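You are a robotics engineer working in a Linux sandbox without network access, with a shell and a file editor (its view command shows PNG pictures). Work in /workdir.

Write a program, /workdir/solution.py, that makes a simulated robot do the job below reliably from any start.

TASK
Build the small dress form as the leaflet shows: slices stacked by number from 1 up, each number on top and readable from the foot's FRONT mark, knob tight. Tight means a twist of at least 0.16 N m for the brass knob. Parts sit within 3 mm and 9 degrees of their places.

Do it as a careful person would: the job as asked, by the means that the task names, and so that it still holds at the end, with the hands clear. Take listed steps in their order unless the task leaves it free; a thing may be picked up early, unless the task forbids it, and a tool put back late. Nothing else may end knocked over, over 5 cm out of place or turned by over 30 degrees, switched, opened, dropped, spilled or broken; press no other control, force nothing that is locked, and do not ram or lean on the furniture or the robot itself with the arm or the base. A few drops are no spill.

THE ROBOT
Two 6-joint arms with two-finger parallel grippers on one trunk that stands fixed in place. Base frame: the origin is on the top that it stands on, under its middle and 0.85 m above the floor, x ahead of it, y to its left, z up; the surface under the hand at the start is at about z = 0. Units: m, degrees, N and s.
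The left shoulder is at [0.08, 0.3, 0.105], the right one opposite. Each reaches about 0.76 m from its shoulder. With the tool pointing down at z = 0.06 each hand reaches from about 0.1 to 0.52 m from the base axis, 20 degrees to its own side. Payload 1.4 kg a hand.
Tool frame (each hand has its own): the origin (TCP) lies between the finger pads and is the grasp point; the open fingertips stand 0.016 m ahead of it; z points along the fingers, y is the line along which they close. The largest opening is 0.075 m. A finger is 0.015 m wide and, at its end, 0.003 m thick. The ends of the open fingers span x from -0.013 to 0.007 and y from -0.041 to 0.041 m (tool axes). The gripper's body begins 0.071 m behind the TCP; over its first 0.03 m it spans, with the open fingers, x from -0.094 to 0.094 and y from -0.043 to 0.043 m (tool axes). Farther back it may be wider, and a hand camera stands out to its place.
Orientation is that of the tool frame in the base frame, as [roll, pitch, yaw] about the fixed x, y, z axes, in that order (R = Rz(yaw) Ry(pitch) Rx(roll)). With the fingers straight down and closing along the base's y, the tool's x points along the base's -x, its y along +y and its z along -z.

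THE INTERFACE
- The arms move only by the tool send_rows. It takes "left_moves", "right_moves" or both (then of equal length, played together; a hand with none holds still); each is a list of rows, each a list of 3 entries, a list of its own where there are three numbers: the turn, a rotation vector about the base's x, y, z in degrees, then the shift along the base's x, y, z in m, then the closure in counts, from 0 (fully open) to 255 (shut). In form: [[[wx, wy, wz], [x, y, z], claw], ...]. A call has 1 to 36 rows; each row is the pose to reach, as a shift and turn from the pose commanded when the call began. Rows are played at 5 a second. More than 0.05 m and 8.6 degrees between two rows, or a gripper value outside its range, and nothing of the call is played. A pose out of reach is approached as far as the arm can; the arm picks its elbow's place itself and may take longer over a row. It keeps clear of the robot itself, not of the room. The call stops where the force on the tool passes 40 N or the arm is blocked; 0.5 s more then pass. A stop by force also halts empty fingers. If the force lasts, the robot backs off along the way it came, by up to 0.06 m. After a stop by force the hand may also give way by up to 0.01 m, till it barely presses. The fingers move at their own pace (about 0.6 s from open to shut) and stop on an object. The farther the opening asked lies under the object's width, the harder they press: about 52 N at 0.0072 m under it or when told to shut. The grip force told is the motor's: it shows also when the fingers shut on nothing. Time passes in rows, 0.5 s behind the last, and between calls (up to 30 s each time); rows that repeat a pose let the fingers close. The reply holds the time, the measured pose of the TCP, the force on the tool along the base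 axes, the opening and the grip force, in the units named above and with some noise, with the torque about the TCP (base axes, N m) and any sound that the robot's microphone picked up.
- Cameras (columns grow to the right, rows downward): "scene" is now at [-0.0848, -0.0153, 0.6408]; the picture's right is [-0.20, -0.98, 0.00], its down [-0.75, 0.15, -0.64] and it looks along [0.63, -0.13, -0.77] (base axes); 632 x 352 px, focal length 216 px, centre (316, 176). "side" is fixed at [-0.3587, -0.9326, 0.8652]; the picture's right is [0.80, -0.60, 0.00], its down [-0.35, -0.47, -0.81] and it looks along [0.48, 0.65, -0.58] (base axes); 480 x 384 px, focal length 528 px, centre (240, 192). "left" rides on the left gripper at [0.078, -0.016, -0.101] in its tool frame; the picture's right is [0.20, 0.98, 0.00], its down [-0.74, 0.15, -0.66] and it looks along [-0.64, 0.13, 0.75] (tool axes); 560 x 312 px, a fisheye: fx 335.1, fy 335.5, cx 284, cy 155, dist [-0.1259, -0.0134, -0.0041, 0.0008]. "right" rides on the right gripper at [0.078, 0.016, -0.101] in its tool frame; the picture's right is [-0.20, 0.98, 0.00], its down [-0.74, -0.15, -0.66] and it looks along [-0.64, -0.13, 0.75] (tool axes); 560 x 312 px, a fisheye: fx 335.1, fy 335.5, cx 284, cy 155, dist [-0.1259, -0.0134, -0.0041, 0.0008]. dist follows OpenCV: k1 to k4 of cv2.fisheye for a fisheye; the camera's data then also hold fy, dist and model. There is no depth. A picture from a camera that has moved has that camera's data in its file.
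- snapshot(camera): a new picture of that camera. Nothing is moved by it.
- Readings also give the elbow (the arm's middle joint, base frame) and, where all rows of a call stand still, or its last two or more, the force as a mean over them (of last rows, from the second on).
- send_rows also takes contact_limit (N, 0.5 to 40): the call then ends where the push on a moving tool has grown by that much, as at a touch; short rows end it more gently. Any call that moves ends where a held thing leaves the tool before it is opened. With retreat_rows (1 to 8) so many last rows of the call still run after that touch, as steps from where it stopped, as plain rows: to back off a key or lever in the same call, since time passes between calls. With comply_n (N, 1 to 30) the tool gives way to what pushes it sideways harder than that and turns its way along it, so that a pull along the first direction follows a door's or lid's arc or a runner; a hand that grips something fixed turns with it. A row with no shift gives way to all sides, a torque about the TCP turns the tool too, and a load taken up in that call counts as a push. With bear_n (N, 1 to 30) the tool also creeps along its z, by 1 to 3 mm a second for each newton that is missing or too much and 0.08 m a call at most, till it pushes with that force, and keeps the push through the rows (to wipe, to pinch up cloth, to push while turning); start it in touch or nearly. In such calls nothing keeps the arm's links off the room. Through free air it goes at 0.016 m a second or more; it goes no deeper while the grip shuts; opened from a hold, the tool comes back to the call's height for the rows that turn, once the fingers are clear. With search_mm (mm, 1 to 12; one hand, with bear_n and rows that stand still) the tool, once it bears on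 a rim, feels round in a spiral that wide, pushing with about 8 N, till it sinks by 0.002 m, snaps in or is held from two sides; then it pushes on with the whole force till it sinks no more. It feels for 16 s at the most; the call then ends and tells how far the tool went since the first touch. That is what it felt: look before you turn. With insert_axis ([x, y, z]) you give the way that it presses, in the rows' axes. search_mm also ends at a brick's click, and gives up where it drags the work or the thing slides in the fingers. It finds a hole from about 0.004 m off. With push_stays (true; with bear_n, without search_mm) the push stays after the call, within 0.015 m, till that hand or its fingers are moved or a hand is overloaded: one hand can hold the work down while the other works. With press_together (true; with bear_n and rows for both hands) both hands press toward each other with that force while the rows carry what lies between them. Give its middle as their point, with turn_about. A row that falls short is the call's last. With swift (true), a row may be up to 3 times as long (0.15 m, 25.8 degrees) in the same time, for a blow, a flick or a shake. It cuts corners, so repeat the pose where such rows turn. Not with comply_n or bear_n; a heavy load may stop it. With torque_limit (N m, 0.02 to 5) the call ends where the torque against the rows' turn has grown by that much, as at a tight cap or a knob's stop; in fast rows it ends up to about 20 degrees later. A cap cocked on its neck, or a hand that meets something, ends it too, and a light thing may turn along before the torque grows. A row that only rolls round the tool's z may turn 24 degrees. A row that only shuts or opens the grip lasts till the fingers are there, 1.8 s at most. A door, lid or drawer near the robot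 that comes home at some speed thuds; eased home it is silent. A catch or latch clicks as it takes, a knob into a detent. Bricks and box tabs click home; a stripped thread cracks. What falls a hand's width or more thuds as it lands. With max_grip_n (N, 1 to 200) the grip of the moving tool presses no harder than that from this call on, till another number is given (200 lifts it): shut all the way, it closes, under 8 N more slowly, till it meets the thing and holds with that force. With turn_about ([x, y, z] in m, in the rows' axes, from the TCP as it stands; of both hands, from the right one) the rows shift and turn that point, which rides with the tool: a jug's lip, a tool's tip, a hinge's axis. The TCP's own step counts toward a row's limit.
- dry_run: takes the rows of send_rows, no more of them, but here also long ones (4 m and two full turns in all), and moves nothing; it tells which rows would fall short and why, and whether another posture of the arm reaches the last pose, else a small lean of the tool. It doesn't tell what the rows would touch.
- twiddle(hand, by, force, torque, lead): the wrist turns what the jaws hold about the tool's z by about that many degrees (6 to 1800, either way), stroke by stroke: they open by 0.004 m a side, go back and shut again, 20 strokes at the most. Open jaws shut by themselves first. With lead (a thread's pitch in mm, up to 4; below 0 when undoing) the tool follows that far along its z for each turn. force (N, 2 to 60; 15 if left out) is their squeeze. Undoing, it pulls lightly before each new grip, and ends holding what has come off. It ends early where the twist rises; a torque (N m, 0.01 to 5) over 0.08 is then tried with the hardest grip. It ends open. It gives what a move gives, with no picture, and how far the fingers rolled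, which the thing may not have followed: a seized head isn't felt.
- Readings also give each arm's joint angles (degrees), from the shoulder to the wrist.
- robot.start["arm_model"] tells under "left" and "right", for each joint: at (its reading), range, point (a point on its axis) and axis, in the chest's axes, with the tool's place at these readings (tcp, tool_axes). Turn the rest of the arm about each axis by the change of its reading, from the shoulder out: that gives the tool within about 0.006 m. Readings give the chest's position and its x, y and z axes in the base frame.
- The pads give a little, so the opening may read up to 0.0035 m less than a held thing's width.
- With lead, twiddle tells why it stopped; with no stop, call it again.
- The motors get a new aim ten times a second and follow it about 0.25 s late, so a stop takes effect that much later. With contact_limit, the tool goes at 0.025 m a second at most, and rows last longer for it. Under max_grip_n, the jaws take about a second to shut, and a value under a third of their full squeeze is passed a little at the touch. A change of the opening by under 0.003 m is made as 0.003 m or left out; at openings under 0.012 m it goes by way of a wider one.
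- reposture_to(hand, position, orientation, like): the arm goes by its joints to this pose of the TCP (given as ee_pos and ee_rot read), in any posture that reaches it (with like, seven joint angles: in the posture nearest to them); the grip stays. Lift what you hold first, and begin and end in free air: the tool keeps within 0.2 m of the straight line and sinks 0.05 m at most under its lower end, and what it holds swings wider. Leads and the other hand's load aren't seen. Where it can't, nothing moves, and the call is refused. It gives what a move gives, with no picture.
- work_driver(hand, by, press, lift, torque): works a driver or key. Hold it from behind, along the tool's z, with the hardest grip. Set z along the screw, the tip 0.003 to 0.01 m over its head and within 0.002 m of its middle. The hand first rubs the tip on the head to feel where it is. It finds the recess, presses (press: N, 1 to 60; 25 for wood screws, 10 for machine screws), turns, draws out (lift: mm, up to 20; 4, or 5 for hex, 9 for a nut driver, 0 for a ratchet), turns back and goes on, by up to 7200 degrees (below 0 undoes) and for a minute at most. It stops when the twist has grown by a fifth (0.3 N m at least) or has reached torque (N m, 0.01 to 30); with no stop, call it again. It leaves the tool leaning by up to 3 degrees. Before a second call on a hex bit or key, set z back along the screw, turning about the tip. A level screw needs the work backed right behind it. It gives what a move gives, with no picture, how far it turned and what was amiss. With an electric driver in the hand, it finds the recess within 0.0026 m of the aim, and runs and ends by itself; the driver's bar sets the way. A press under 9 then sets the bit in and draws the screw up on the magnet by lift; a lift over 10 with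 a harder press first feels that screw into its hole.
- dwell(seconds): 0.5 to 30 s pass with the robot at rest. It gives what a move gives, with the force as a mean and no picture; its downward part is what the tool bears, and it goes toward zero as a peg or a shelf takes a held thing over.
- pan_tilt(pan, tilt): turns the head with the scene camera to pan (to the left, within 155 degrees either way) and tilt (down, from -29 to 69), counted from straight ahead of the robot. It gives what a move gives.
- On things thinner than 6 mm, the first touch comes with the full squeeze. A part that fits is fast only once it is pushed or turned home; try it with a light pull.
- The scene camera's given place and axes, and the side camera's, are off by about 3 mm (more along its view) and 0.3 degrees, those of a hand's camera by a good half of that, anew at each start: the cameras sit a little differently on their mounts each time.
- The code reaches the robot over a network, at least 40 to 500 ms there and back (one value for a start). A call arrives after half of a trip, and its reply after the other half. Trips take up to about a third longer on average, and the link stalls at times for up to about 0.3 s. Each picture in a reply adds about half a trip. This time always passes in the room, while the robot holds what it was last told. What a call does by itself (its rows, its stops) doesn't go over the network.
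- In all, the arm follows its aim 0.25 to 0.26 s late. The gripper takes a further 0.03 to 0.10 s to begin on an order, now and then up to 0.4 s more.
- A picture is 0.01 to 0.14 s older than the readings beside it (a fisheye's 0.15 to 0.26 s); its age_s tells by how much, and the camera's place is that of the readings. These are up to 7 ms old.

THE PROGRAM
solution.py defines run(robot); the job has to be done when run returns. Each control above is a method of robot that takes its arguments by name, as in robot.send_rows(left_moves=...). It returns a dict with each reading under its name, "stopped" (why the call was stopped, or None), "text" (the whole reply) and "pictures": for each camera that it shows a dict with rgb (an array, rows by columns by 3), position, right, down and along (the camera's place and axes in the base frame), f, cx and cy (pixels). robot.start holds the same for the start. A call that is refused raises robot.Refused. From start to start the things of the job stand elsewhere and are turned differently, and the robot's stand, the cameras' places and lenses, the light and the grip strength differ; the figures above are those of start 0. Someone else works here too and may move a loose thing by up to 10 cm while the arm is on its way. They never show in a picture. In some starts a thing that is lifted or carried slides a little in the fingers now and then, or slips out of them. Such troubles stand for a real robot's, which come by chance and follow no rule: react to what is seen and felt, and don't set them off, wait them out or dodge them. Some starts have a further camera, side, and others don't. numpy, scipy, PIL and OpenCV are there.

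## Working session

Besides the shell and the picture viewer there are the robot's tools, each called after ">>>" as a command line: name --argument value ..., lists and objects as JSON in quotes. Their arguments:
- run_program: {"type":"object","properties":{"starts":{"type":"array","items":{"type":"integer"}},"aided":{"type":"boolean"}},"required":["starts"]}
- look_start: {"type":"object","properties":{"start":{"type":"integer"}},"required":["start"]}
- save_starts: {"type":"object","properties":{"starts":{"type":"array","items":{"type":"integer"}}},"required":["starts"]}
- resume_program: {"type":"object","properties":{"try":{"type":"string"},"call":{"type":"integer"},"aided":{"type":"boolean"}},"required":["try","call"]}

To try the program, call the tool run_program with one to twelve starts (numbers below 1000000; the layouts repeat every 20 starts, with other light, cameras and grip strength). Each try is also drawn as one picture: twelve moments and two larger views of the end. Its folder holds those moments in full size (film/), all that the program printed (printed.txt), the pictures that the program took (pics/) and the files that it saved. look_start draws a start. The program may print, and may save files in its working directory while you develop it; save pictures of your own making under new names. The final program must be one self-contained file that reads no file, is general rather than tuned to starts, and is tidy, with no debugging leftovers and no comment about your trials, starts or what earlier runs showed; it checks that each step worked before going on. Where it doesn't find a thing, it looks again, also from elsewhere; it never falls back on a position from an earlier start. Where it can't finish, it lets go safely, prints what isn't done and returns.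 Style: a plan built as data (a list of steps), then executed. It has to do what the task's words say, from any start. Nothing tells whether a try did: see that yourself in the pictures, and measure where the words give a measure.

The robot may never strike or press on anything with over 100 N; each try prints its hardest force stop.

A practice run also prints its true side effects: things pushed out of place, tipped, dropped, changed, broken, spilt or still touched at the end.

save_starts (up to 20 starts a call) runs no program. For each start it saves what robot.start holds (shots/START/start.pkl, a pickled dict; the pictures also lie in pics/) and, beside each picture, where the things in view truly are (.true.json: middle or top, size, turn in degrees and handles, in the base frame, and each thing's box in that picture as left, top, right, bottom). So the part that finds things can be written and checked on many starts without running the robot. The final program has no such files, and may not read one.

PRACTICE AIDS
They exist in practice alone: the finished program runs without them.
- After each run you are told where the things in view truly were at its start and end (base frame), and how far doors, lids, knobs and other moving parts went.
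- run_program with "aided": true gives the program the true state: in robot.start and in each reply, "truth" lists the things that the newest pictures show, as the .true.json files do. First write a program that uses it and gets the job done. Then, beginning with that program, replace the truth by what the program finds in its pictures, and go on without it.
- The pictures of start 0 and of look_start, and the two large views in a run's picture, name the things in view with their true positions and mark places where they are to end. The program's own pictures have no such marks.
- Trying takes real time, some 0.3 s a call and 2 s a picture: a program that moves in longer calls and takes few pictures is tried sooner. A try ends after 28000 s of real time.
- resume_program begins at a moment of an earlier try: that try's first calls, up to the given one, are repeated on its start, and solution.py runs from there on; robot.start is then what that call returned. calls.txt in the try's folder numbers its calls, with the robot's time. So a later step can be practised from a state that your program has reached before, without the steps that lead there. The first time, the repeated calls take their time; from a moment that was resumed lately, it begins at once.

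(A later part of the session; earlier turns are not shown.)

>>> run_program --starts '[127,147,167,187,131,151,171,144,136,138,143]' --aided true

```text
start 127: the program ran to its end; ended at 413 s after 191 calls; force stops 0; side effects: none; picture: runs/028_start127/film.png
truly, at the start (base frame, m): dress form foot middle [0.272, -0.024, 0.018], turned -88.0 degrees; square spine middle [0.39, -0.427, 0.142], turned -90.0 degrees; thick column middle [0.438, -0.447, 0.02], turned 25.0 degrees; oval hem plate middle [0.305, -0.347, 0.013], turned -90.0 degrees; plywood slice middle [0.305, 0.289, 0.014], turned -90.0 degrees; plywood slice middle [0.222, -0.414, 0.014], turned -90.0 degrees; plywood slice middle [0.388, 0.38, 0.014], turned -90.0 degrees; plywood slice middle [0.222, 0.187, 0.014], turned -90.0 degrees; plywood slice middle [0.222, -0.317, 0.014], turned -90.0 degrees; plywood slice middle [0.222, 0.276, 0.014], turned -90.0 degrees; plywood slice middle [0.305, 0.389, 0.014], turned -90.0 degrees; plywood slice middle [0.305, 0.185, 0.014], turned -90.0 degrees; plywood slice middle [0.222, -0.225, 0.014], turned -90.0 degrees; plywood slice middle [0.388, 0.189, 0.014], turned -90.0 degrees; plywood slice middle [0.305, -0.234, 0.014], turned -90.0 degrees; plywood slice middle [0.222, 0.374, 0.014], turned -90.0 degrees
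truly, at the end (base frame, m): dress form foot middle [0.272, -0.024, 0.018], turned -88.0 degrees; square spine middle [0.272, -0.024, 0.142], turned 2.0 degrees; thick column middle [0.38, -0.231, 0.023], turned 14.0 degrees; oval hem plate middle [0.305, -0.347, 0.013], turned -90.0 degrees; plywood slice middle [0.305, 0.289, 0.014], turned -90.0 degrees; plywood slice middle [0.222, -0.415, 0.014], turned -90.0 degrees; plywood slice middle [0.388, 0.38, 0.014], turned -90.0 degrees; plywood slice middle [0.222, 0.187, 0.014], turned -90.0 degrees; plywood slice middle [0.222, -0.318, 0.014], turned -90.0 degrees; plywood slice middle [0.222, 0.276, 0.014], turned -90.0 degrees; plywood slice middle [0.305, 0.389, 0.014], turned -90.0 degrees; plywood slice middle [0.305, 0.185, 0.014], turned -90.0 degrees; plywood slice middle [0.222, -0.225, 0.014], turned -90.0 degrees; plywood slice middle [0.388, 0.189, 0.014], turned -90.0 degrees; plywood slice middle [0.305, -0.234, 0.014], turned -90.0 degrees; plywood slice middle [0.222, 0.374, 0.014], turned -90.0 degrees

start 147: the program ran to its end; ended at 453 s after 205 calls; force stops 0; side effects: none; picture: runs/028_start147/film.png
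truly, at the start (base frame, m): dress form foot middle [0.272, -0.024, 0.018], turned -88.0 degrees; square spine middle [0.39, -0.427, 0.142], turned -90.0 degrees; thick column middle [0.438, -0.447, 0.02], turned 25.0 degrees; oval hem plate middle [0.305, -0.347, 0.013], turned -90.0 degrees; plywood slice middle [0.305, 0.289, 0.014], turned -90.0 degrees; plywood slice middle [0.222, -0.414, 0.014], turned -90.0 degrees; plywood slice middle [0.388, 0.38, 0.014], turned -90.0 degrees; plywood slice middle [0.222, 0.187, 0.014], turned -90.0 degrees; plywood slice middle [0.222, -0.317, 0.014], turned -90.0 degrees; plywood slice middle [0.222, 0.276, 0.014], turned -90.0 degrees; plywood slice middle [0.305, 0.389, 0.014], turned -90.0 degrees; plywood slice middle [0.305, 0.185, 0.014], turned -90.0 degrees; plywood slice middle [0.222, -0.225, 0.014], turned -90.0 degrees; plywood slice middle [0.388, 0.189, 0.014], turned -90.0 degrees; plywood slice middle [0.305, -0.234, 0.014], turned -90.0 degrees; plywood slice middle [0.222, 0.374, 0.014], turned -90.0 degrees
truly, at the end (base frame, m): dress form foot middle [0.272, -0.024, 0.018], turned -88.0 degrees; square spine middle [0.272, -0.024, 0.142], turned 2.0 degrees; thick column middle [0.38, -0.231, 0.023], turned 11.0 degrees; oval hem plate middle [0.305, -0.347, 0.013], turned -90.0 degrees; plywood slice middle [0.305, 0.289, 0.014], turned -90.0 degrees; plywood slice middle [0.222, -0.415, 0.014], turned -90.0 degrees; plywood slice middle [0.388, 0.38, 0.014], turned -90.0 degrees; plywood slice middle [0.222, 0.187, 0.014], turned -90.0 degrees; plywood slice middle [0.222, -0.318, 0.014], turned -90.0 degrees; plywood slice middle [0.222, 0.276, 0.014], turned -90.0 degrees; plywood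 slice middle [0.305, 0.389, 0.014], turned -90.0 degrees; plywood slice middle [0.305, 0.185, 0.014], turned -90.0 degrees; plywood slice middle [0.222, -0.225, 0.014], turned -90.0 degrees; plywood slice middle [0.388, 0.189, 0.014], turned -90.0 degrees; plywood slice middle [0.305, -0.234, 0.014], turned -90.0 degrees; plywood slice middle [0.222, 0.374, 0.014], turned -90.0 degrees

start 167: the program ran to its end; ended at 443 s after 181 calls; force stops 0; side effects: none; picture: runs/028_start167/film.png
truly, at the start (base frame, m): dress form foot middle [0.272, -0.024, 0.018], turned -88.0 degrees; square spine middle [0.39, -0.427, 0.142], turned -90.0 degrees; thick column middle [0.438, -0.447, 0.02], turned 25.0 degrees; oval hem plate middle [0.305, -0.347, 0.013], turned -90.0 degrees; plywood slice middle [0.305, 0.289, 0.014], turned -90.0 degrees; plywood slice middle [0.222, -0.414, 0.014], turned -90.0 degrees; plywood slice middle [0.388, 0.38, 0.014], turned -90.0 degrees; plywood slice middle [0.222, 0.187, 0.014], turned -90.0 degrees; plywood slice middle [0.222, -0.317, 0.014], turned -90.0 degrees; plywood slice middle [0.222, 0.276, 0.014], turned -90.0 degrees; plywood slice middle [0.305, 0.389, 0.014], turned -90.0 degrees; plywood slice middle [0.305, 0.185, 0.014], turned -90.0 degrees; plywood slice middle [0.222, -0.225, 0.014], turned -90.0 degrees; plywood slice middle [0.388, 0.189, 0.014], turned -90.0 degrees; plywood slice middle [0.305, -0.234, 0.014], turned -90.0 degrees; plywood slice middle [0.222, 0.374, 0.014], turned -90.0 degrees
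truly, at the end (base frame, m): dress form foot middle [0.272, -0.024, 0.018], turned -88.0 degrees; square spine middle [0.272, -0.024, 0.142], turned 2.0 degrees; thick column middle [0.377, -0.231, 0.023], turned 3.0 degrees; oval hem plate middle [0.305, -0.347, 0.013], turned -90.0 degrees; plywood slice middle [0.305, 0.289, 0.014], turned -90.0 degrees; plywood slice middle [0.222, -0.415, 0.014], turned -90.0 degrees; plywood slice middle [0.388, 0.38, 0.014], turned -90.0 degrees; plywood slice middle [0.222, 0.187, 0.014], turned -90.0 degrees; plywood slice middle [0.222, -0.318, 0.014], turned -90.0 degrees; plywood slice middle [0.222, 0.276, 0.014], turned -90.0 degrees; plywood slice middle [0.305, 0.389, 0.014], turned -90.0 degrees; plywood slice middle [0.305, 0.185, 0.014], turned -90.0 degrees; plywood slice middle [0.222, -0.225, 0.014], turned -90.0 degrees; plywood slice middle [0.388, 0.189, 0.014], turned -90.0 degrees; plywood slice middle [0.305, -0.234, 0.014], turned -90.0 degrees; plywood slice middle [0.222, 0.374, 0.014], turned -90.0 degrees

start 187: the program ran to its end; ended at 506 s after 232 calls; force stops 0; side effects: none; picture: runs/028_start187/film.png
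truly, at the start (base frame, m): dress form foot middle [0.272, -0.024, 0.018], turned -88.0 degrees; square spine middle [0.39, -0.427, 0.142], turned -90.0 degrees; thick column middle [0.438, -0.447, 0.02], turned 25.0 degrees; oval hem plate middle [0.305, -0.347, 0.013], turned -90.0 degrees; plywood slice middle [0.305, 0.289, 0.014], turned -90.0 degrees; plywood slice middle [0.222, -0.414, 0.014], turned -90.0 degrees; plywood slice middle [0.388, 0.38, 0.014], turned -90.0 degrees; plywood slice middle [0.222, 0.187, 0.014], turned -90.0 degrees; plywood slice middle [0.222, -0.317, 0.014], turned -90.0 degrees; plywood slice middle [0.222, 0.276, 0.014], turned -90.0 degrees; plywood slice middle [0.305, 0.389, 0.014], turned -90.0 degrees; plywood slice middle [0.305, 0.185, 0.014], turned -90.0 degrees; plywood slice middle [0.222, -0.225, 0.014], turned -90.0 degrees; plywood slice middle [0.388, 0.189, 0.014], turned -90.0 degrees; plywood slice middle [0.305, -0.234, 0.014], turned -90.0 degrees; plywood slice middle [0.222, 0.374, 0.014], turned -90.0 degrees
truly, at the end (base frame, m): dress form foot middle [0.272, -0.024, 0.018], turned -88.0 degrees; square spine middle [0.272, -0.024, 0.142], turned 2.0 degrees; thick column middle [0.438, -0.447, 0.02], turned 25.0 degrees; oval hem plate middle [0.305, -0.347, 0.013], turned -90.0 degrees; plywood slice middle [0.305, 0.289, 0.014], turned -90.0 degrees; plywood slice middle [0.222, -0.415, 0.014], turned -90.0 degrees; plywood slice middle [0.388, 0.38, 0.014], turned -90.0 degrees; plywood slice middle [0.222, 0.187, 0.014], turned -90.0 degrees; plywood slice middle [0.222, -0.318, 0.014], turned -90.0 degrees; plywood slice middle [0.222, 0.276, 0.014], turned -90.0 degrees; plywood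 slice middle [0.305, 0.389, 0.014], turned -90.0 degrees; plywood slice middle [0.305, 0.185, 0.014], turned -90.0 degrees; plywood slice middle [0.222, -0.225, 0.014], turned -90.0 degrees; plywood slice middle [0.388, 0.189, 0.014], turned -90.0 degrees; plywood slice middle [0.348, -0.228, 0.014], turned -89.0 degrees; plywood slice middle [0.222, 0.374, 0.014], turned -90.0 degrees

start 131: the program ran to its end; ended at 461 s after 197 calls; force stops 0; side effects: none; picture: runs/028_start131/film.png
truly, at the start (base frame, m): dress form foot middle [0.272, -0.027, 0.018], turned -91.0 degrees; square spine middle [0.39, -0.427, 0.142], turned -90.0 degrees; thick column middle [0.418, -0.214, 0.023], turned 136.0 degrees; oval hem plate middle [0.305, -0.347, 0.013], turned -90.0 degrees; plywood slice middle [0.305, 0.289, 0.014], turned -90.0 degrees; plywood slice middle [0.222, -0.414, 0.014], turned -90.0 degrees; plywood slice middle [0.388, 0.38, 0.014], turned -90.0 degrees; plywood slice middle [0.222, 0.187, 0.014], turned -90.0 degrees; plywood slice middle [0.222, -0.317, 0.014], turned -90.0 degrees; plywood slice middle [0.222, 0.276, 0.014], turned -90.0 degrees; plywood slice middle [0.305, 0.389, 0.014], turned -90.0 degrees; plywood slice middle [0.305, 0.185, 0.014], turned -90.0 degrees; plywood slice middle [0.222, -0.225, 0.014], turned -90.0 degrees; plywood slice middle [0.388, 0.189, 0.014], turned -90.0 degrees; plywood slice middle [0.305, -0.234, 0.014], turned -90.0 degrees; plywood slice middle [0.222, 0.374, 0.014], turned -90.0 degrees
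truly, at the end (base frame, m): dress form foot middle [0.272, -0.027, 0.018], turned -91.0 degrees; square spine middle [0.272, -0.027, 0.142], turned 0.0 degrees; thick column middle [0.418, -0.215, 0.023], turned 136.0 degrees; oval hem plate middle [0.305, -0.347, 0.013], turned -90.0 degrees; plywood slice middle [0.305, 0.289, 0.014], turned -90.0 degrees; plywood slice middle [0.222, -0.415, 0.014], turned -90.0 degrees; plywood slice middle [0.388, 0.38, 0.014], turned -90.0 degrees; plywood slice middle [0.222, 0.187, 0.014], turned -90.0 degrees; plywood slice middle [0.222, -0.318, 0.014], turned -90.0 degrees; plywood slice middle [0.222, 0.276, 0.014], turned -90.0 degrees; plywood slice middle [0.305, 0.389, 0.014], turned -90.0 degrees; plywood slice middle [0.305, 0.185, 0.014], turned -90.0 degrees; plywood slice middle [0.222, -0.225, 0.014], turned -90.0 degrees; plywood slice middle [0.388, 0.189, 0.014], turned -90.0 degrees; plywood slice middle [0.305, -0.234, 0.014], turned -90.0 degrees; plywood slice middle [0.222, 0.374, 0.014], turned -90.0 degrees

start 151: the program ran to its end; ended at 484 s after 185 calls; force stops 0; side effects: none; picture: runs/028_start151/film.png
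truly, at the start (base frame, m): dress form foot middle [0.272, -0.027, 0.018], turned -91.0 degrees; square spine middle [0.39, -0.427, 0.142], turned -90.0 degrees; thick column middle [0.418, -0.214, 0.023], turned 136.0 degrees; oval hem plate middle [0.305, -0.347, 0.013], turned -90.0 degrees; plywood slice middle [0.305, 0.289, 0.014], turned -90.0 degrees; plywood slice middle [0.222, -0.414, 0.014], turned -90.0 degrees; plywood slice middle [0.388, 0.38, 0.014], turned -90.0 degrees; plywood slice middle [0.222, 0.187, 0.014], turned -90.0 degrees; plywood slice middle [0.222, -0.317, 0.014], turned -90.0 degrees; plywood slice middle [0.222, 0.276, 0.014], turned -90.0 degrees; plywood slice middle [0.305, 0.389, 0.014], turned -90.0 degrees; plywood slice middle [0.305, 0.185, 0.014], turned -90.0 degrees; plywood slice middle [0.222, -0.225, 0.014], turned -90.0 degrees; plywood slice middle [0.388, 0.189, 0.014], turned -90.0 degrees; plywood slice middle [0.305, -0.234, 0.014], turned -90.0 degrees; plywood slice middle [0.222, 0.374, 0.014], turned -90.0 degrees
truly, at the end (base frame, m): dress form foot middle [0.272, -0.027, 0.018], turned -91.0 degrees; square spine middle [0.273, -0.027, 0.142], turned -1.0 degrees; thick column middle [0.418, -0.214, 0.023], turned 136.0 degrees; oval hem plate middle [0.305, -0.347, 0.013], turned -90.0 degrees; plywood slice middle [0.305, 0.289, 0.014], turned -90.0 degrees; plywood slice middle [0.222, -0.415, 0.014], turned -90.0 degrees; plywood slice middle [0.388, 0.38, 0.014], turned -90.0 degrees; plywood slice middle [0.222, 0.187, 0.014], turned -90.0 degrees; plywood slice middle [0.222, -0.318, 0.014], turned -90.0 degrees; plywood slice middle [0.222, 0.276, 0.014], turned -90.0 degrees; plywood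 slice middle [0.305, 0.389, 0.014], turned -90.0 degrees; plywood slice middle [0.305, 0.185, 0.014], turned -90.0 degrees; plywood slice middle [0.222, -0.225, 0.014], turned -90.0 degrees; plywood slice middle [0.388, 0.189, 0.014], turned -90.0 degrees; plywood slice middle [0.305, -0.234, 0.014], turned -90.0 degrees; plywood slice middle [0.222, 0.374, 0.014], turned -90.0 degrees

start 171: the program ran to its end; ended at 441 s after 181 calls; force stops 0; side effects: none; picture: runs/028_start171/film.png
truly, at the start (base frame, m): dress form foot middle [0.272, -0.027, 0.018], turned -91.0 degrees; square spine middle [0.39, -0.427, 0.142], turned -90.0 degrees; thick column middle [0.418, -0.214, 0.023], turned 136.0 degrees; oval hem plate middle [0.305, -0.347, 0.013], turned -90.0 degrees; plywood slice middle [0.305, 0.289, 0.014], turned -90.0 degrees; plywood slice middle [0.222, -0.414, 0.014], turned -90.0 degrees; plywood slice middle [0.388, 0.38, 0.014], turned -90.0 degrees; plywood slice middle [0.222, 0.187, 0.014], turned -90.0 degrees; plywood slice middle [0.222, -0.317, 0.014], turned -90.0 degrees; plywood slice middle [0.222, 0.276, 0.014], turned -90.0 degrees; plywood slice middle [0.305, 0.389, 0.014], turned -90.0 degrees; plywood slice middle [0.305, 0.185, 0.014], turned -90.0 degrees; plywood slice middle [0.222, -0.225, 0.014], turned -90.0 degrees; plywood slice middle [0.388, 0.189, 0.014], turned -90.0 degrees; plywood slice middle [0.305, -0.234, 0.014], turned -90.0 degrees; plywood slice middle [0.222, 0.374, 0.014], turned -90.0 degrees
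truly, at the end (base frame, m): dress form foot middle [0.272, -0.027, 0.018], turned -91.0 degrees; square spine middle [0.272, -0.027, 0.142], turned -1.0 degrees; thick column middle [0.418, -0.214, 0.023], turned 136.0 degrees; oval hem plate middle [0.305, -0.347, 0.013], turned -90.0 degrees; plywood slice middle [0.305, 0.289, 0.014], turned -90.0 degrees; plywood slice middle [0.222, -0.415, 0.014], turned -90.0 degrees; plywood slice middle [0.388, 0.38, 0.014], turned -90.0 degrees; plywood slice middle [0.222, 0.187, 0.014], turned -90.0 degrees; plywood slice middle [0.222, -0.318, 0.014], turned -90.0 degrees; plywood slice middle [0.222, 0.276, 0.014], turned -90.0 degrees; plywood slice middle [0.305, 0.389, 0.014], turned -90.0 degrees; plywood slice middle [0.305, 0.185, 0.014], turned -90.0 degrees; plywood slice middle [0.222, -0.225, 0.014], turned -90.0 degrees; plywood slice middle [0.388, 0.189, 0.014], turned -90.0 degrees; plywood slice middle [0.305, -0.234, 0.014], turned -90.0 degrees; plywood slice middle [0.222, 0.374, 0.014], turned -90.0 degrees

start 144: the program ran to its end; ended at 499 s after 192 calls; force stops 0; side effects: none; picture: runs/028_start144/film.png
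truly, at the start (base frame, m): dress form foot middle [0.271, -0.032, 0.018], turned -89.0 degrees; square spine middle [0.39, -0.427, 0.142], turned -90.0 degrees; thick column middle [0.42, -0.213, 0.023], turned -15.0 degrees; oval hem plate middle [0.305, -0.347, 0.013], turned -90.0 degrees; plywood slice middle [0.294, 0.286, 0.014], turned -91.0 degrees; plywood slice middle [0.222, -0.414, 0.014], turned -90.0 degrees; plywood slice middle [0.379, 0.375, 0.014], turned -91.0 degrees; plywood slice middle [0.208, 0.186, 0.014], turned -91.0 degrees; plywood slice middle [0.222, -0.317, 0.014], turned -90.0 degrees; plywood slice middle [0.21, 0.275, 0.014], turned -91.0 degrees; plywood slice middle [0.296, 0.386, 0.014], turned -91.0 degrees; plywood slice middle [0.291, 0.182, 0.014], turned -91.0 degrees; plywood slice middle [0.222, -0.225, 0.014], turned -90.0 degrees; plywood slice middle [0.374, 0.184, 0.014], turned -91.0 degrees; plywood slice middle [0.305, -0.234, 0.014], turned -90.0 degrees; plywood slice middle [0.213, 0.373, 0.014], turned -91.0 degrees
truly, at the end (base frame, m): dress form foot middle [0.271, -0.032, 0.018], turned -89.0 degrees; square spine middle [0.271, -0.032, 0.142], turned 2.0 degrees; thick column middle [0.42, -0.213, 0.023], turned -15.0 degrees; oval hem plate middle [0.305, -0.347, 0.013], turned -90.0 degrees; plywood slice middle [0.294, 0.286, 0.014], turned -91.0 degrees; plywood slice middle [0.222, -0.415, 0.014], turned -90.0 degrees; plywood slice middle [0.379, 0.375, 0.014], turned -91.0 degrees; plywood slice middle [0.208, 0.186, 0.014], turned -91.0 degrees; plywood slice middle [0.222, -0.318, 0.014], turned -90.0 degrees; plywood slice middle [0.21, 0.275, 0.014], turned -91.0 degrees; plywood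 slice middle [0.296, 0.386, 0.014], turned -91.0 degrees; plywood slice middle [0.291, 0.182, 0.014], turned -91.0 degrees; plywood slice middle [0.222, -0.225, 0.014], turned -90.0 degrees; plywood slice middle [0.374, 0.184, 0.014], turned -91.0 degrees; plywood slice middle [0.305, -0.234, 0.014], turned -90.0 degrees; plywood slice middle [0.213, 0.373, 0.014], turned -91.0 degrees

start 136: the program ran to its end; ended at 608 s after 217 calls; force stops 0; side effects: none; picture: runs/028_start136/film.png
truly, at the start (base frame, m): dress form foot middle [0.276, -0.037, 0.018], turned -91.0 degrees; square spine middle [0.39, -0.427, 0.142], turned -90.0 degrees; thick column middle [0.346, -0.452, 0.023], turned 12.0 degrees; oval hem plate middle [0.305, -0.347, 0.013], turned -90.0 degrees; plywood slice middle [0.305, 0.289, 0.014], turned -90.0 degrees; plywood slice middle [0.222, -0.414, 0.014], turned -90.0 degrees; plywood slice middle [0.4, 0.38, 0.014], turned -10.0 degrees; plywood slice middle [0.222, 0.187, 0.014], turned -90.0 degrees; plywood slice middle [0.202, -0.325, 0.014], turned 0.0 degrees; plywood slice middle [0.222, 0.276, 0.014], turned -90.0 degrees; plywood slice middle [0.305, 0.389, 0.014], turned -90.0 degrees; plywood slice middle [0.305, 0.185, 0.014], turned -90.0 degrees; plywood slice middle [0.222, -0.225, 0.014], turned -90.0 degrees; plywood slice middle [0.388, 0.189, 0.014], turned -90.0 degrees; plywood slice middle [0.305, -0.234, 0.014], turned -90.0 degrees; plywood slice middle [0.212, 0.355, 0.014], turned 160.0 degrees
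truly, at the end (base frame, m): dress form foot middle [0.276, -0.037, 0.018], turned -91.0 degrees; square spine middle [0.276, -0.037, 0.142], turned -1.0 degrees; thick column middle [0.383, -0.231, 0.023], turned 10.0 degrees; oval hem plate middle [0.305, -0.347, 0.013], turned -90.0 degrees; plywood slice middle [0.305, 0.289, 0.014], turned -90.0 degrees; plywood slice middle [0.222, -0.415, 0.014], turned -90.0 degrees; plywood slice middle [0.4, 0.38, 0.014], turned -10.0 degrees; plywood slice middle [0.222, 0.187, 0.014], turned -90.0 degrees; plywood slice middle [0.202, -0.325, 0.014], turned 0.0 degrees; plywood slice middle [0.222, 0.276, 0.014], turned -90.0 degrees; plywood slice middle [0.305, 0.389, 0.014], turned -90.0 degrees; plywood slice middle [0.305, 0.185, 0.014], turned -90.0 degrees; plywood slice middle [0.222, -0.225, 0.014], turned -90.0 degrees; plywood slice middle [0.388, 0.189, 0.014], turned -90.0 degrees; plywood slice middle [0.305, -0.234, 0.014], turned -90.0 degrees; plywood slice middle [0.212, 0.355, 0.014], turned 160.0 degrees

start 138: the program ran to its end; ended at 337 s after 152 calls; force stops 0; side effects: none; picture: runs/028_start138/film.png
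truly, at the start (base frame, m): dress form foot middle [0.285, -0.02, 0.018], turned -90.0 degrees; square spine middle [0.39, -0.427, 0.142], turned -90.0 degrees; thick column middle [0.439, -0.285, 0.02], turned 18.0 degrees; oval hem plate middle [0.305, -0.347, 0.013], turned -90.0 degrees; plywood slice middle [0.305, 0.289, 0.014], turned -90.0 degrees; plywood slice middle [0.222, -0.414, 0.014], turned -90.0 degrees; plywood slice middle [0.388, 0.38, 0.014], turned -90.0 degrees; plywood slice middle [0.222, 0.187, 0.014], turned -90.0 degrees; plywood slice middle [0.222, -0.317, 0.014], turned -90.0 degrees; plywood slice middle [0.222, 0.276, 0.014], turned -90.0 degrees; plywood slice middle [0.305, 0.389, 0.014], turned -90.0 degrees; plywood slice middle [0.305, 0.185, 0.014], turned -90.0 degrees; plywood slice middle [0.222, -0.225, 0.014], turned -90.0 degrees; plywood slice middle [0.401, 0.193, 0.014], turned -177.0 degrees; plywood slice middle [0.305, -0.234, 0.014], turned -90.0 degrees; plywood slice middle [0.222, 0.374, 0.014], turned -90.0 degrees
truly, at the end (base frame, m): dress form foot middle [0.285, -0.02, 0.018], turned -90.0 degrees; square spine middle [0.285, -0.02, 0.142], turned 0.0 degrees; thick column middle [0.439, -0.285, 0.02], turned 18.0 degrees; oval hem plate middle [0.305, -0.347, 0.013], turned -90.0 degrees; plywood slice middle [0.305, 0.289, 0.014], turned -90.0 degrees; plywood slice middle [0.222, -0.415, 0.014], turned -90.0 degrees; plywood slice middle [0.388, 0.38, 0.014], turned -90.0 degrees; plywood slice middle [0.222, 0.187, 0.014], turned -90.0 degrees; plywood slice middle [0.222, -0.318, 0.014], turned -90.0 degrees; plywood slice middle [0.222, 0.276, 0.014], turned -90.0 degrees; plywood slice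 middle [0.305, 0.389, 0.014], turned -90.0 degrees; plywood slice middle [0.305, 0.185, 0.014], turned -90.0 degrees; plywood slice middle [0.222, -0.225, 0.014], turned -90.0 degrees; plywood slice middle [0.401, 0.193, 0.014], turned -177.0 degrees; plywood slice middle [0.305, -0.234, 0.014], turned -90.0 degrees; plywood slice middle [0.222, 0.374, 0.014], turned -90.0 degrees

start 143: the program ran to its end; ended at 40 s after 450 calls; force stops 0; side effects: none; picture: runs/028_start143/film.png
truly, at the start (base frame, m): dress form foot middle [0.274, -0.038, 0.018], turned -92.0 degrees; square spine middle [0.39, -0.427, 0.142], turned -90.0 degrees; thick column middle [0.39, -0.222, 0.023], turned -90.0 degrees; oval hem plate middle [0.305, -0.347, 0.013], turned -90.0 degrees; plywood slice middle [0.305, 0.289, 0.014], turned -90.0 degrees; plywood slice middle [0.222, -0.414, 0.014], turned -90.0 degrees; plywood slice middle [0.388, 0.38, 0.014], turned -90.0 degrees; plywood slice middle [0.222, 0.187, 0.014], turned -90.0 degrees; plywood slice middle [0.222, -0.317, 0.014], turned -90.0 degrees; plywood slice middle [0.222, 0.276, 0.014], turned -90.0 degrees; plywood slice middle [0.305, 0.389, 0.014], turned -90.0 degrees; plywood slice middle [0.305, 0.185, 0.014], turned -90.0 degrees; plywood slice middle [0.227, -0.212, 0.014], turned 0.0 degrees; plywood slice middle [0.404, 0.172, 0.014], turned 64.0 degrees; plywood slice middle [0.305, -0.234, 0.014], turned -90.0 degrees; plywood slice middle [0.222, 0.374, 0.014], turned -90.0 degrees
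truly, at the end (base frame, m): dress form foot middle [0.274, -0.038, 0.018], turned -92.0 degrees; square spine middle [0.39, -0.427, 0.142], turned -90.0 degrees; thick column middle [0.39, -0.222, 0.023], turned -90.0 degrees; oval hem plate middle [0.305, -0.347, 0.013], turned -90.0 degrees; plywood slice middle [0.305, 0.289, 0.014], turned -90.0 degrees; plywood slice middle [0.222, -0.414, 0.014], turned -90.0 degrees; plywood slice middle [0.388, 0.38, 0.014], turned -90.0 degrees; plywood slice middle [0.222, 0.187, 0.014], turned -90.0 degrees; plywood slice middle [0.222, -0.317, 0.014], turned -90.0 degrees; plywood slice middle [0.222, 0.276, 0.014], turned -90.0 degrees; plywood slice middle [0.305, 0.389, 0.014], turned -90.0 degrees; plywood slice middle [0.305, 0.185, 0.014], turned -90.0 degrees; plywood slice middle [0.227, -0.212, 0.014], turned 0.0 degrees; plywood slice middle [0.404, 0.172, 0.014], turned 64.0 degrees; plywood slice middle [0.305, -0.234, 0.014], turned -90.0 degrees; plywood slice middle [0.222, 0.374, 0.014], turned -90.0 degrees
```

```bash
cd /workdir; wc -l src/*.py; ls runs | tail -20; for d in runs/028_start*; do echo "== $d"; grep -E "pull out|TROUBLE|GAVE|DONE|found|Traceback" $d/out.txt | cut -c1-200 | head -14; done
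```

```text
  124 src/10_geometry.py
  315 src/20_arm.py
  107 src/30_calibration.py
  254 src/40_fitting.py
  146 src/45_finding.py
  141 src/50_planning.py
  270 src/60_handling.py
  394 src/70_building.py
   37 src/80_plan.py
 1788 total
027_start127
027_start131
027_start135
027_start136
027_start137
027_start138
027_start143
027_start144
027_start149
028_start127
028_start131
028_start136
028_start138
028_start143
028_start144
028_start147
028_start151
028_start167
028_start171
028_start187
== runs/028_start127
#58 found {'hem': 1.0, 'slice 5': 0.97, 'slice 2': 0.97, 'slice 11': 0.94, 'cap': 0.93, 'slice 9': 0.92, 'neck': 0.88, 'foot': 0.84, 'knob': 0.78}
#116 found {'slice 4': 0.99, 'slice 12': 0.98, 'slice 1': 0.98, 'slice 8': 0.97, 'slice 7': 0.97, 'slice 6': 0.97, 'slice 13': 0.97, 'slice 3': 0.95, 'slice 10': 0.94, 'foot': 0.79, 'cap': 0.69, 'hem'
#158 found {'cap': 0.71, 'neck': 0.71, 'hem': 0.63, 'knob': 0.6, 'column': 0.57}
#158 pull out column plain -2.2 [6.8, 6.2, -7.9, -10.8] 13.383921099764365
#186 found {'hem': 1.0, 'slice 11': 0.74, 'cap': 0.69, 'column': 0.67, 'slice 2': 0.64}
DONE 413.2
== runs/028_start131
#58 found {'slice 5': 0.99, 'hem': 0.98, 'slice 2': 0.97, 'cap': 0.93, 'slice 9': 0.92, 'slice 11': 0.92, 'column': 0.9, 'knob': 0.82, 'foot': 0.76}
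#116 found {'slice 13': 0.97, 'slice 8': 0.97, 'slice 10': 0.96, 'slice 12': 0.96, 'slice 1': 0.95, 'slice 3': 0.94, 'slice 4': 0.94, 'slice 7': 0.93, 'slice 6': 0.92, 'foot': 0.73, 'knob': 0.57}
#165 found {'cap': 0.98, 'neck': 0.94, 'hem': 0.75, 'knob': 0.64}
#165 pull out neck plain -3.9 [7.1, 1.3, -7.1, -6.7] -1.8458325896656333
#192 found {'hem': 0.88, 'neck': 0.77, 'column': 0.77, 'cap': 0.72, 'knob': 0.71, 'slice 11': 0.69, 'foot': 0.55}
DONE 461.0
== runs/028_start136
#58 found {'slice 2': 0.97, 'hem': 0.97, 'slice 9': 0.97, 'slice 11': 0.97, 'cap': 0.96, 'slice 5': 0.95, 'knob': 0.87, 'column': 0.86, 'foot': 0.8, 'neck': 0.75}
#116 found {'slice 13': 0.96, 'slice 8': 0.95, 'slice 4': 0.95, 'slice 7': 0.95, 'slice 1': 0.93, 'slice 6': 0.92, 'slice 10': 0.92, 'slice 12': 0.91, 'slice 3': 0.9, 'foot': 0.81}
#152 pull out column plain -0.3 [8.0, 8.0, -3.4, -2.0] 10.232802612179512
#179 found {'slice 11': 0.92, 'column': 0.83, 'hem': 0.82, 'cap': 0.75, 'neck': 0.63}
TROUBLE #189 the fingers missed the neck
DONE 606.5
== runs/028_start138
#58 found {'slice 2': 0.97, 'cap': 0.96, 'slice 5': 0.96, 'neck': 0.94, 'slice 9': 0.93, 'slice 11': 0.93, 'hem': 0.9, 'foot': 0.83, 'column': 0.83, 'knob': 0.76}
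#117 found {'slice 4': 0.98, 'slice 7': 0.98, 'slice 8': 0.98, 'slice 12': 0.97, 'slice 1': 0.96, 'slice 3': 0.94, 'slice 10': 0.94, 'slice 13': 0.94, 'slice 6': 0.91, 'foot': 0.86, 'knob': 0.64}
DONE 336.6
== runs/028_start143
== runs/028_start144
#58 found {'slice 5': 0.94, 'hem': 0.93, 'slice 9': 0.92, 'column': 0.9, 'slice 11': 0.9, 'cap': 0.89, 'slice 2': 0.88, 'foot': 0.82, 'knob': 0.79}
#116 found {'slice 12': 0.95, 'slice 4': 0.95, 'slice 7': 0.94, 'slice 13': 0.94, 'slice 3': 0.94, 'slice 6': 0.94, 'slice 8': 0.93, 'slice 1': 0.93, 'slice 10': 0.9, 'foot': 0.73, 'cap': 0.7}
#160 found {'cap': 0.96, 'neck': 0.85, 'hem': 0.71, 'knob': 0.62}
#160 pull out neck plain -4.9 [5.8, 3.0, -5.5, -4.4] -15.792335844416357
#187 found {'hem': 0.98, 'cap': 0.8, 'column': 0.78, 'slice 11': 0.76, 'neck': 0.72}
DONE 498.1
== runs/028_start147
#58 found {'slice 2': 0.99, 'slice 5': 0.97, 'hem': 0.95, 'slice 11': 0.93, 'cap': 0.93, 'slice 9': 0.9, 'neck': 0.88, 'foot': 0.82, 'knob': 0.8}
#116 found {'slice 4': 0.99, 'slice 13': 0.98, 'slice 6': 0.98, 'slice 3': 0.97, 'slice 1': 0.97, 'slice 10': 0.97, 'slice 12': 0.96, 'slice 7': 0.96, 'slice 8': 0.96, 'foot': 0.92, 'neck': 0.55}
#159 found {'neck': 0.73, 'cap': 0.58, 'hem': 0.57}
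#172 found {'slice 11': 0.99, 'column': 0.79, 'neck': 0.67, 'hem': 0.58, 'cap': 0.57, 'knob': 0.53}
#172 pull out column plain -1.9 [6.8, 6.5, -7.2, -8.0] 14.85970448448873
#200 found {'slice 11': 0.86, 'column': 0.84, 'cap': 0.62}
DONE 452.5
== runs/028_start151
#58 found {'slice 5': 0.99, 'cap': 0.97, 'slice 2': 0.96, 'slice 11': 0.96, 'slice 9': 0.95, 'neck': 0.95, 'hem': 0.94, 'column': 0.93, 'knob': 0.79, 'foot': 0.69}
#116 found {'slice 4': 0.98, 'slice 13': 0.98, 'slice 8': 0.97, 'slice 12': 0.97, 'slice 6': 0.97, 'slice 10': 0.97, 'slice 7': 0.96, 'slice 1': 0.94, 'slice 3': 0.94, 'foot': 0.79}
#153 pull out neck plain -4.0 [8.0, 5.9, -6.7, -2.5] -3.714281311575178
#180 found {'slice 11': 0.81, 'column': 0.78, 'hem': 0.75, 'cap': 0.72, 'neck': 0.72, 'knob': 0.66, 'foot': 0.52}
DONE 482.9
== runs/028_start167
#58 found {'slice 2': 0.97, 'hem': 0.97, 'slice 11': 0.95, 'slice 5': 0.95, 'slice 9': 0.94, 'cap': 0.94, 'neck': 0.92, 'foot': 0.8, 'knob': 0.79, 'column': 0.72}
#116 found {'slice 4': 0.98, 'slice 1': 0.98, 'slice 6': 0.97, 'slice 13': 0.97, 'slice 8': 0.95, 'slice 3': 0.95, 'slice 10': 0.94, 'slice 7': 0.94, 'slice 12': 0.91, 'foot': 0.68, 'cap': 0.64}
#147 pull out column plain -5.0 [3.9, -8.3, -12.1, 6.8] 10.08038434618831
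#176 found {'cap': 0.84, 'column': 0.71, 'hem': 0.64, 'slice 11': 0.55}
DONE 442.8
== runs/028_start171
#58 found {'slice 5': 0.98, 'slice 2': 0.97, 'neck': 0.94, 'cap': 0.9, 'hem': 0.9, 'column': 0.88, 'slice 11': 0.85, 'knob': 0.84, 'slice 9': 0.81, 'foot': 0.76}
#117 found {'slice 8': 1.0, 'slice 4': 0.98, 'slice 12': 0.98, 'slice 7': 0.97, 'slice 3': 0.96, 'slice 13': 0.96, 'slice 6': 0.95, 'slice 1': 0.95, 'slice 10': 0.95, 'foot': 0.89, 'knob': 0.57, 'neck
#148 pull out neck plain -3.8 [7.3, 3.0, -7.1, -4.2] -2.4755785981692497
#176 found {'hem': 0.86, 'column': 0.83, 'slice 11': 0.65, 'knob': 0.61, 'cap': 0.59, 'neck': 0.56}
DONE 440.6
== runs/028_start187
#58 found {'hem': 0.97, 'slice 2': 0.97, 'slice 5': 0.96, 'slice 9': 0.93, 'cap': 0.93, 'neck': 0.88, 'foot': 0.87, 'knob': 0.77, 'slice 11': 0.56}
#116 found {'slice 8': 0.97, 'slice 4': 0.96, 'slice 7': 0.96, 'slice 13': 0.96, 'slice 6': 0.95, 'slice 1': 0.95, 'slice 10': 0.94, 'slice 12': 0.93, 'slice 3': 0.92, 'foot': 0.76}
#159 found {'cap': 0.83, 'column': 0.8, 'neck': 0.79, 'hem': 0.77, 'knob': 0.58}
TROUBLE #166 the fingers did not get around the column
#187 found {'cap': 0.84, 'knob': 0.68}
#201 found {'hem': 0.79, 'neck': 0.74, 'cap': 0.72, 'knob': 0.54}
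#214 found {'slice 11': 0.78, 'foot': 0.78, 'cap': 0.6, 'neck': 0.6}
#227 found {'slice 2': 0.84, 'neck': 0.83, 'slice 5': 0.75, 'hem': 0.69, 'foot': 0.61, 'cap': 0.56, 'column': 0.5}
DONE 505.6
```

```bash
cd /workdir; cat dev/e28.py; cat dev/harness.py; cat dev/build.sh
```

```text
_note = note
def note(*a, **k):
    _note(*a, **k)
def do(b, B, f, *a, tries=3):
    for attempt in range(tries):
        print('STEP', getattr(f, '__name__', f), a, b.reading['time'])
        try:
            f(*a); return True
        except Trouble as trouble:
            print('TROUBLE #%d' % COUNT[0], trouble); b.call('snapshot', camera='scene'); checkpoint(b, (B, 0))
            for again in range(3):
                try: B.recover(); break
                except Trouble as trouble: print('TROUBLE in recover #%d' % COUNT[0], trouble)
    print('GAVE UP'); return False
def tell(name):
    for t in TRUTH['now'] or []:
        if name.split()[0] in t['name'] and (' ' not in name or name.split()[1] in t['name'].split()): print('   truth', t['name'], t['centre'], t['yaw'], t['tilt'])
def probe(b):
    arm = b.right; rng = np.random.default_rng(int(abs(b.reading['right_ee_pos'][0]) * 1e6 + abs(b.reading['left_ee_pos'][2]) * 1e5)); out = []; t0 = time.time()
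    q0 = arm.motors(); p0, R0 = arm.model.forward(q0)
    while len(out) < 450:
        q = rng.uniform([-60, -60, 110, -80, 20, -110], [150, 50, 170, 80, 160, 110])
        C, r = arm.balls(q[None], .075)
        if (C[0, :, 2] - r).min() < 0: continue
        qs = np.linspace(q0, q, 31)[1:]
        moves = [[np.degrees(rotvec(R @ R0.T)).tolist(), (p - p0).tolist(), 0] for p, R in map(arm.model.forward, qs)]
        try: r = b.robot.dry_run(right_moves=moves); out.append((qs, r['text']))
        except Exception as e: out.append((qs, 'REFUSED %s' % e))
    pickle.dump(out, open('probe.pkl', 'wb'))
@guarded
def run(robot):
    b = Bot(robot); B = Builder(b)
    if abs(robot.start['truth'][2]['yaw'] + 90) < 1: return probe(b)
    for step in PLAN[:4]:
        if not do(b, B, getattr(B, step[0]), *step[1:]): return
    checkpoint(b, (B, 4))
    for name in ('column', 'neck', 'cap'):
        t = B.things[name]; m = B.grasps(B.arm_for(t.p), t)[0][0]; print(name, m)
        if m < .0025:
            def pull(name):
                P = level_grid([.2, -.34], [.4, -.08], .02, MAT).reshape(-1, 3); t = B.things[name]
                B.carry(name, P[np.argmax(B.gaps(P, [name]))] + t.size[2] * UP, 0.)
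            do(b, B, pull, name); b.call('snapshot', camera='scene')
    B.recover(); b.call('snapshot', camera='scene'); print('DONE', b.reading['time'])


# ---- development harness (not part of the final program)
import pickle, time, traceback, os
np.set_printoptions(precision=2, suppress=True, linewidth=220)
_out = open('out.txt', 'w'); LOG = []; TRUTH = {}; COUNT = [0]
_print = print
def print(*a):
    _out.write(' '.join(str(x) for x in a) + '\n'); _out.flush()
_call = Bot.call
def _logged(self, control, **kw):
    r = _call(self, control, **kw); COUNT[0] += 1
    if 'truth' in r: TRUTH['now'] = r['truth']
    if r.get('stopped'): print('   !! stop', COUNT[0], r['stopped'])
    for k in r:
        if k not in TRUTH['keys'] and k not in ('taken', 'truth') and 'joints allow' not in k and 'mean force' not in k: print('   !! note', COUNT[0], k, ':', str(r[k])[:200])
    LOG.append(('call', COUNT[0], control, {k: v for k, v in r.items() if k not in ('pictures', 'text')}))
    if control == 'snapshot' and kw['camera'] in ('scene', 'side'):
        LOG.append(('fixed', COUNT[0], kw['camera'], {k: v for k, v in r['pictures'][kw['camera']].items() if k != 'rgb'}))
    return r
Bot.call = _logged
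_look = Arm.look
def _looked(self, *a, **k):
    v = _look(self, *a, **k)
    LOG.append(('view', COUNT[0], self.name, dict(links=v.joints, width=self.width(), errors=self.errors.copy())))
    return v
Arm.look = _looked
def state(arm, tag=''):
    r = arm.bot.reading; p, R = arm.pose(); pa, Ra = arm.true.forward(arm.aim)
    print(tag, '#%d' % COUNT[0], 't', r['time'], arm.name, 'at', p * 1e3, 'err', (p - pa) * 1e3, np.degrees(rotvec(R @ Ra.T)), 'F', r[arm.name + '_force'], r[arm.name + '_moment'], 'w', r[arm.name + '_gripper_width'], r[arm.name + '_grasp_force'])
def truth(i, tag='', quiet=False):
    t = TRUTH['now'][i]
    if not quiet: print('   truth', tag, t['name'], t['centre'], t['yaw'], t['tilt'])
    return np.array(t['centre']), t['yaw']
class _P(pickle.Pickler):
    def persistent_id(self, o):
        if isinstance(o, type) and globals().get(o.__name__) is o and o.__module__ == __name__: return o.__name__
class _U(pickle.Unpickler):
    def persistent_load(self, n): return globals()[n]
_follow = Arm.follow
def _followed(self, aims, settle=False, **k):
    _follow(self, aims, settle, **k)
    if settle: LOG.append(('settle', COUNT[0], self.name, dict(aim=self.aim, command=self.command, motors=self.motors(), joints=self.joints(), load=self.load)))
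Arm.follow = _followed
def checkpoint(bot, extra=None):
    robot, bot.robot = bot.robot, None
    with open('state%04d.pkl' % COUNT[0], 'wb') as f: _P(f).dump((bot, extra, COUNT[0], LOG[0]))
    bot.robot = robot
    print('== checkpoint', COUNT[0])
def restore(robot, run, call):
    bot, extra, COUNT[0], LOG[0] = _U(open('/workdir/runs/%s/state%04d.pkl' % (run, call), 'rb')).load()
    TRUTH['keys'] = set(LOG[0][1])
    bot.robot = robot
    return bot, extra
def guarded(f):
    def run(robot):
        TRUTH['now'] = robot.start.get('truth'); TRUTH['keys'] = set(robot.start)
        LOG.append(('start', {k: v for k, v in robot.start.items()}))
        try: f(robot)
        except Exception: print(traceback.format_exc())
        finally: pickle.dump(LOG, open('log.pkl', 'wb'))
    return run
CAL = {13: ([0,-0.22,0.31,3.5,-0.72,-4.53,-0.96,1.18,0.02,0.12,-0.21,0.01,17.8,-1.46,-6.51,0.1,-1.09], [0.01,0.5,-0.36,0.38,0.87,-0.13,-1.05,-0.33,-1.19,-0.04,-0.19,0.01,2.06,2.73,-2.28,0.1,-1.1]),
       10: ([0.01,0.37,-0.65,-1.56,1.43,0.68,1.78,-1.34,-3.52,0.11,-0.22,0.04,-7.27,-3.44,-2.74,0.1,-1.1], [0.01,0.36,-0.17,0.19,2.02,0.81,0.35,2.07,-4.16,0.04,-0.19,-0.07,1.99,5.3,-2.24,0.1,-1.1])}
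def calibrated(robot):
    b = Bot(robot); n = 13 if robot.start['truth'][0]['yaw'] == -84 else 10
    for a, e in zip((b.left, b.right), CAL[n]): a.correct(np.array(e, float))
    return b
NAMES = ['foot', 'spine', 'column', 'hem'] + ['slice %d' % i for i in range(1, 13)]
def note(*a, thing=None, held=None):
    print('#%d' % COUNT[0], *a)
    t = thing if thing is not None else held
    if t is not None: LOG.append(('fit', COUNT[0], a[0], dict(name=t.name, p=t.p, R=t.R, held=held is not None, bare=getattr(t, 'bare', 0), parts=[(x.name, x.p, x.R) for x in getattr(t, 'parts', ())])))
#!/bin/sh
# build.sh [run call]
cd /workdir
{ cat src/*.py dev/harness.py; if [ -n "$1" ]; then echo "RESUME = ('$1', $2)"; else echo "RESUME = None"; fi; cat dev/${3:-e17}.py; } > solution.py
python -m pyflakes solution.py 2>/dev/null; python -c "import ast;ast.parse(open('solution.py').read())"
```

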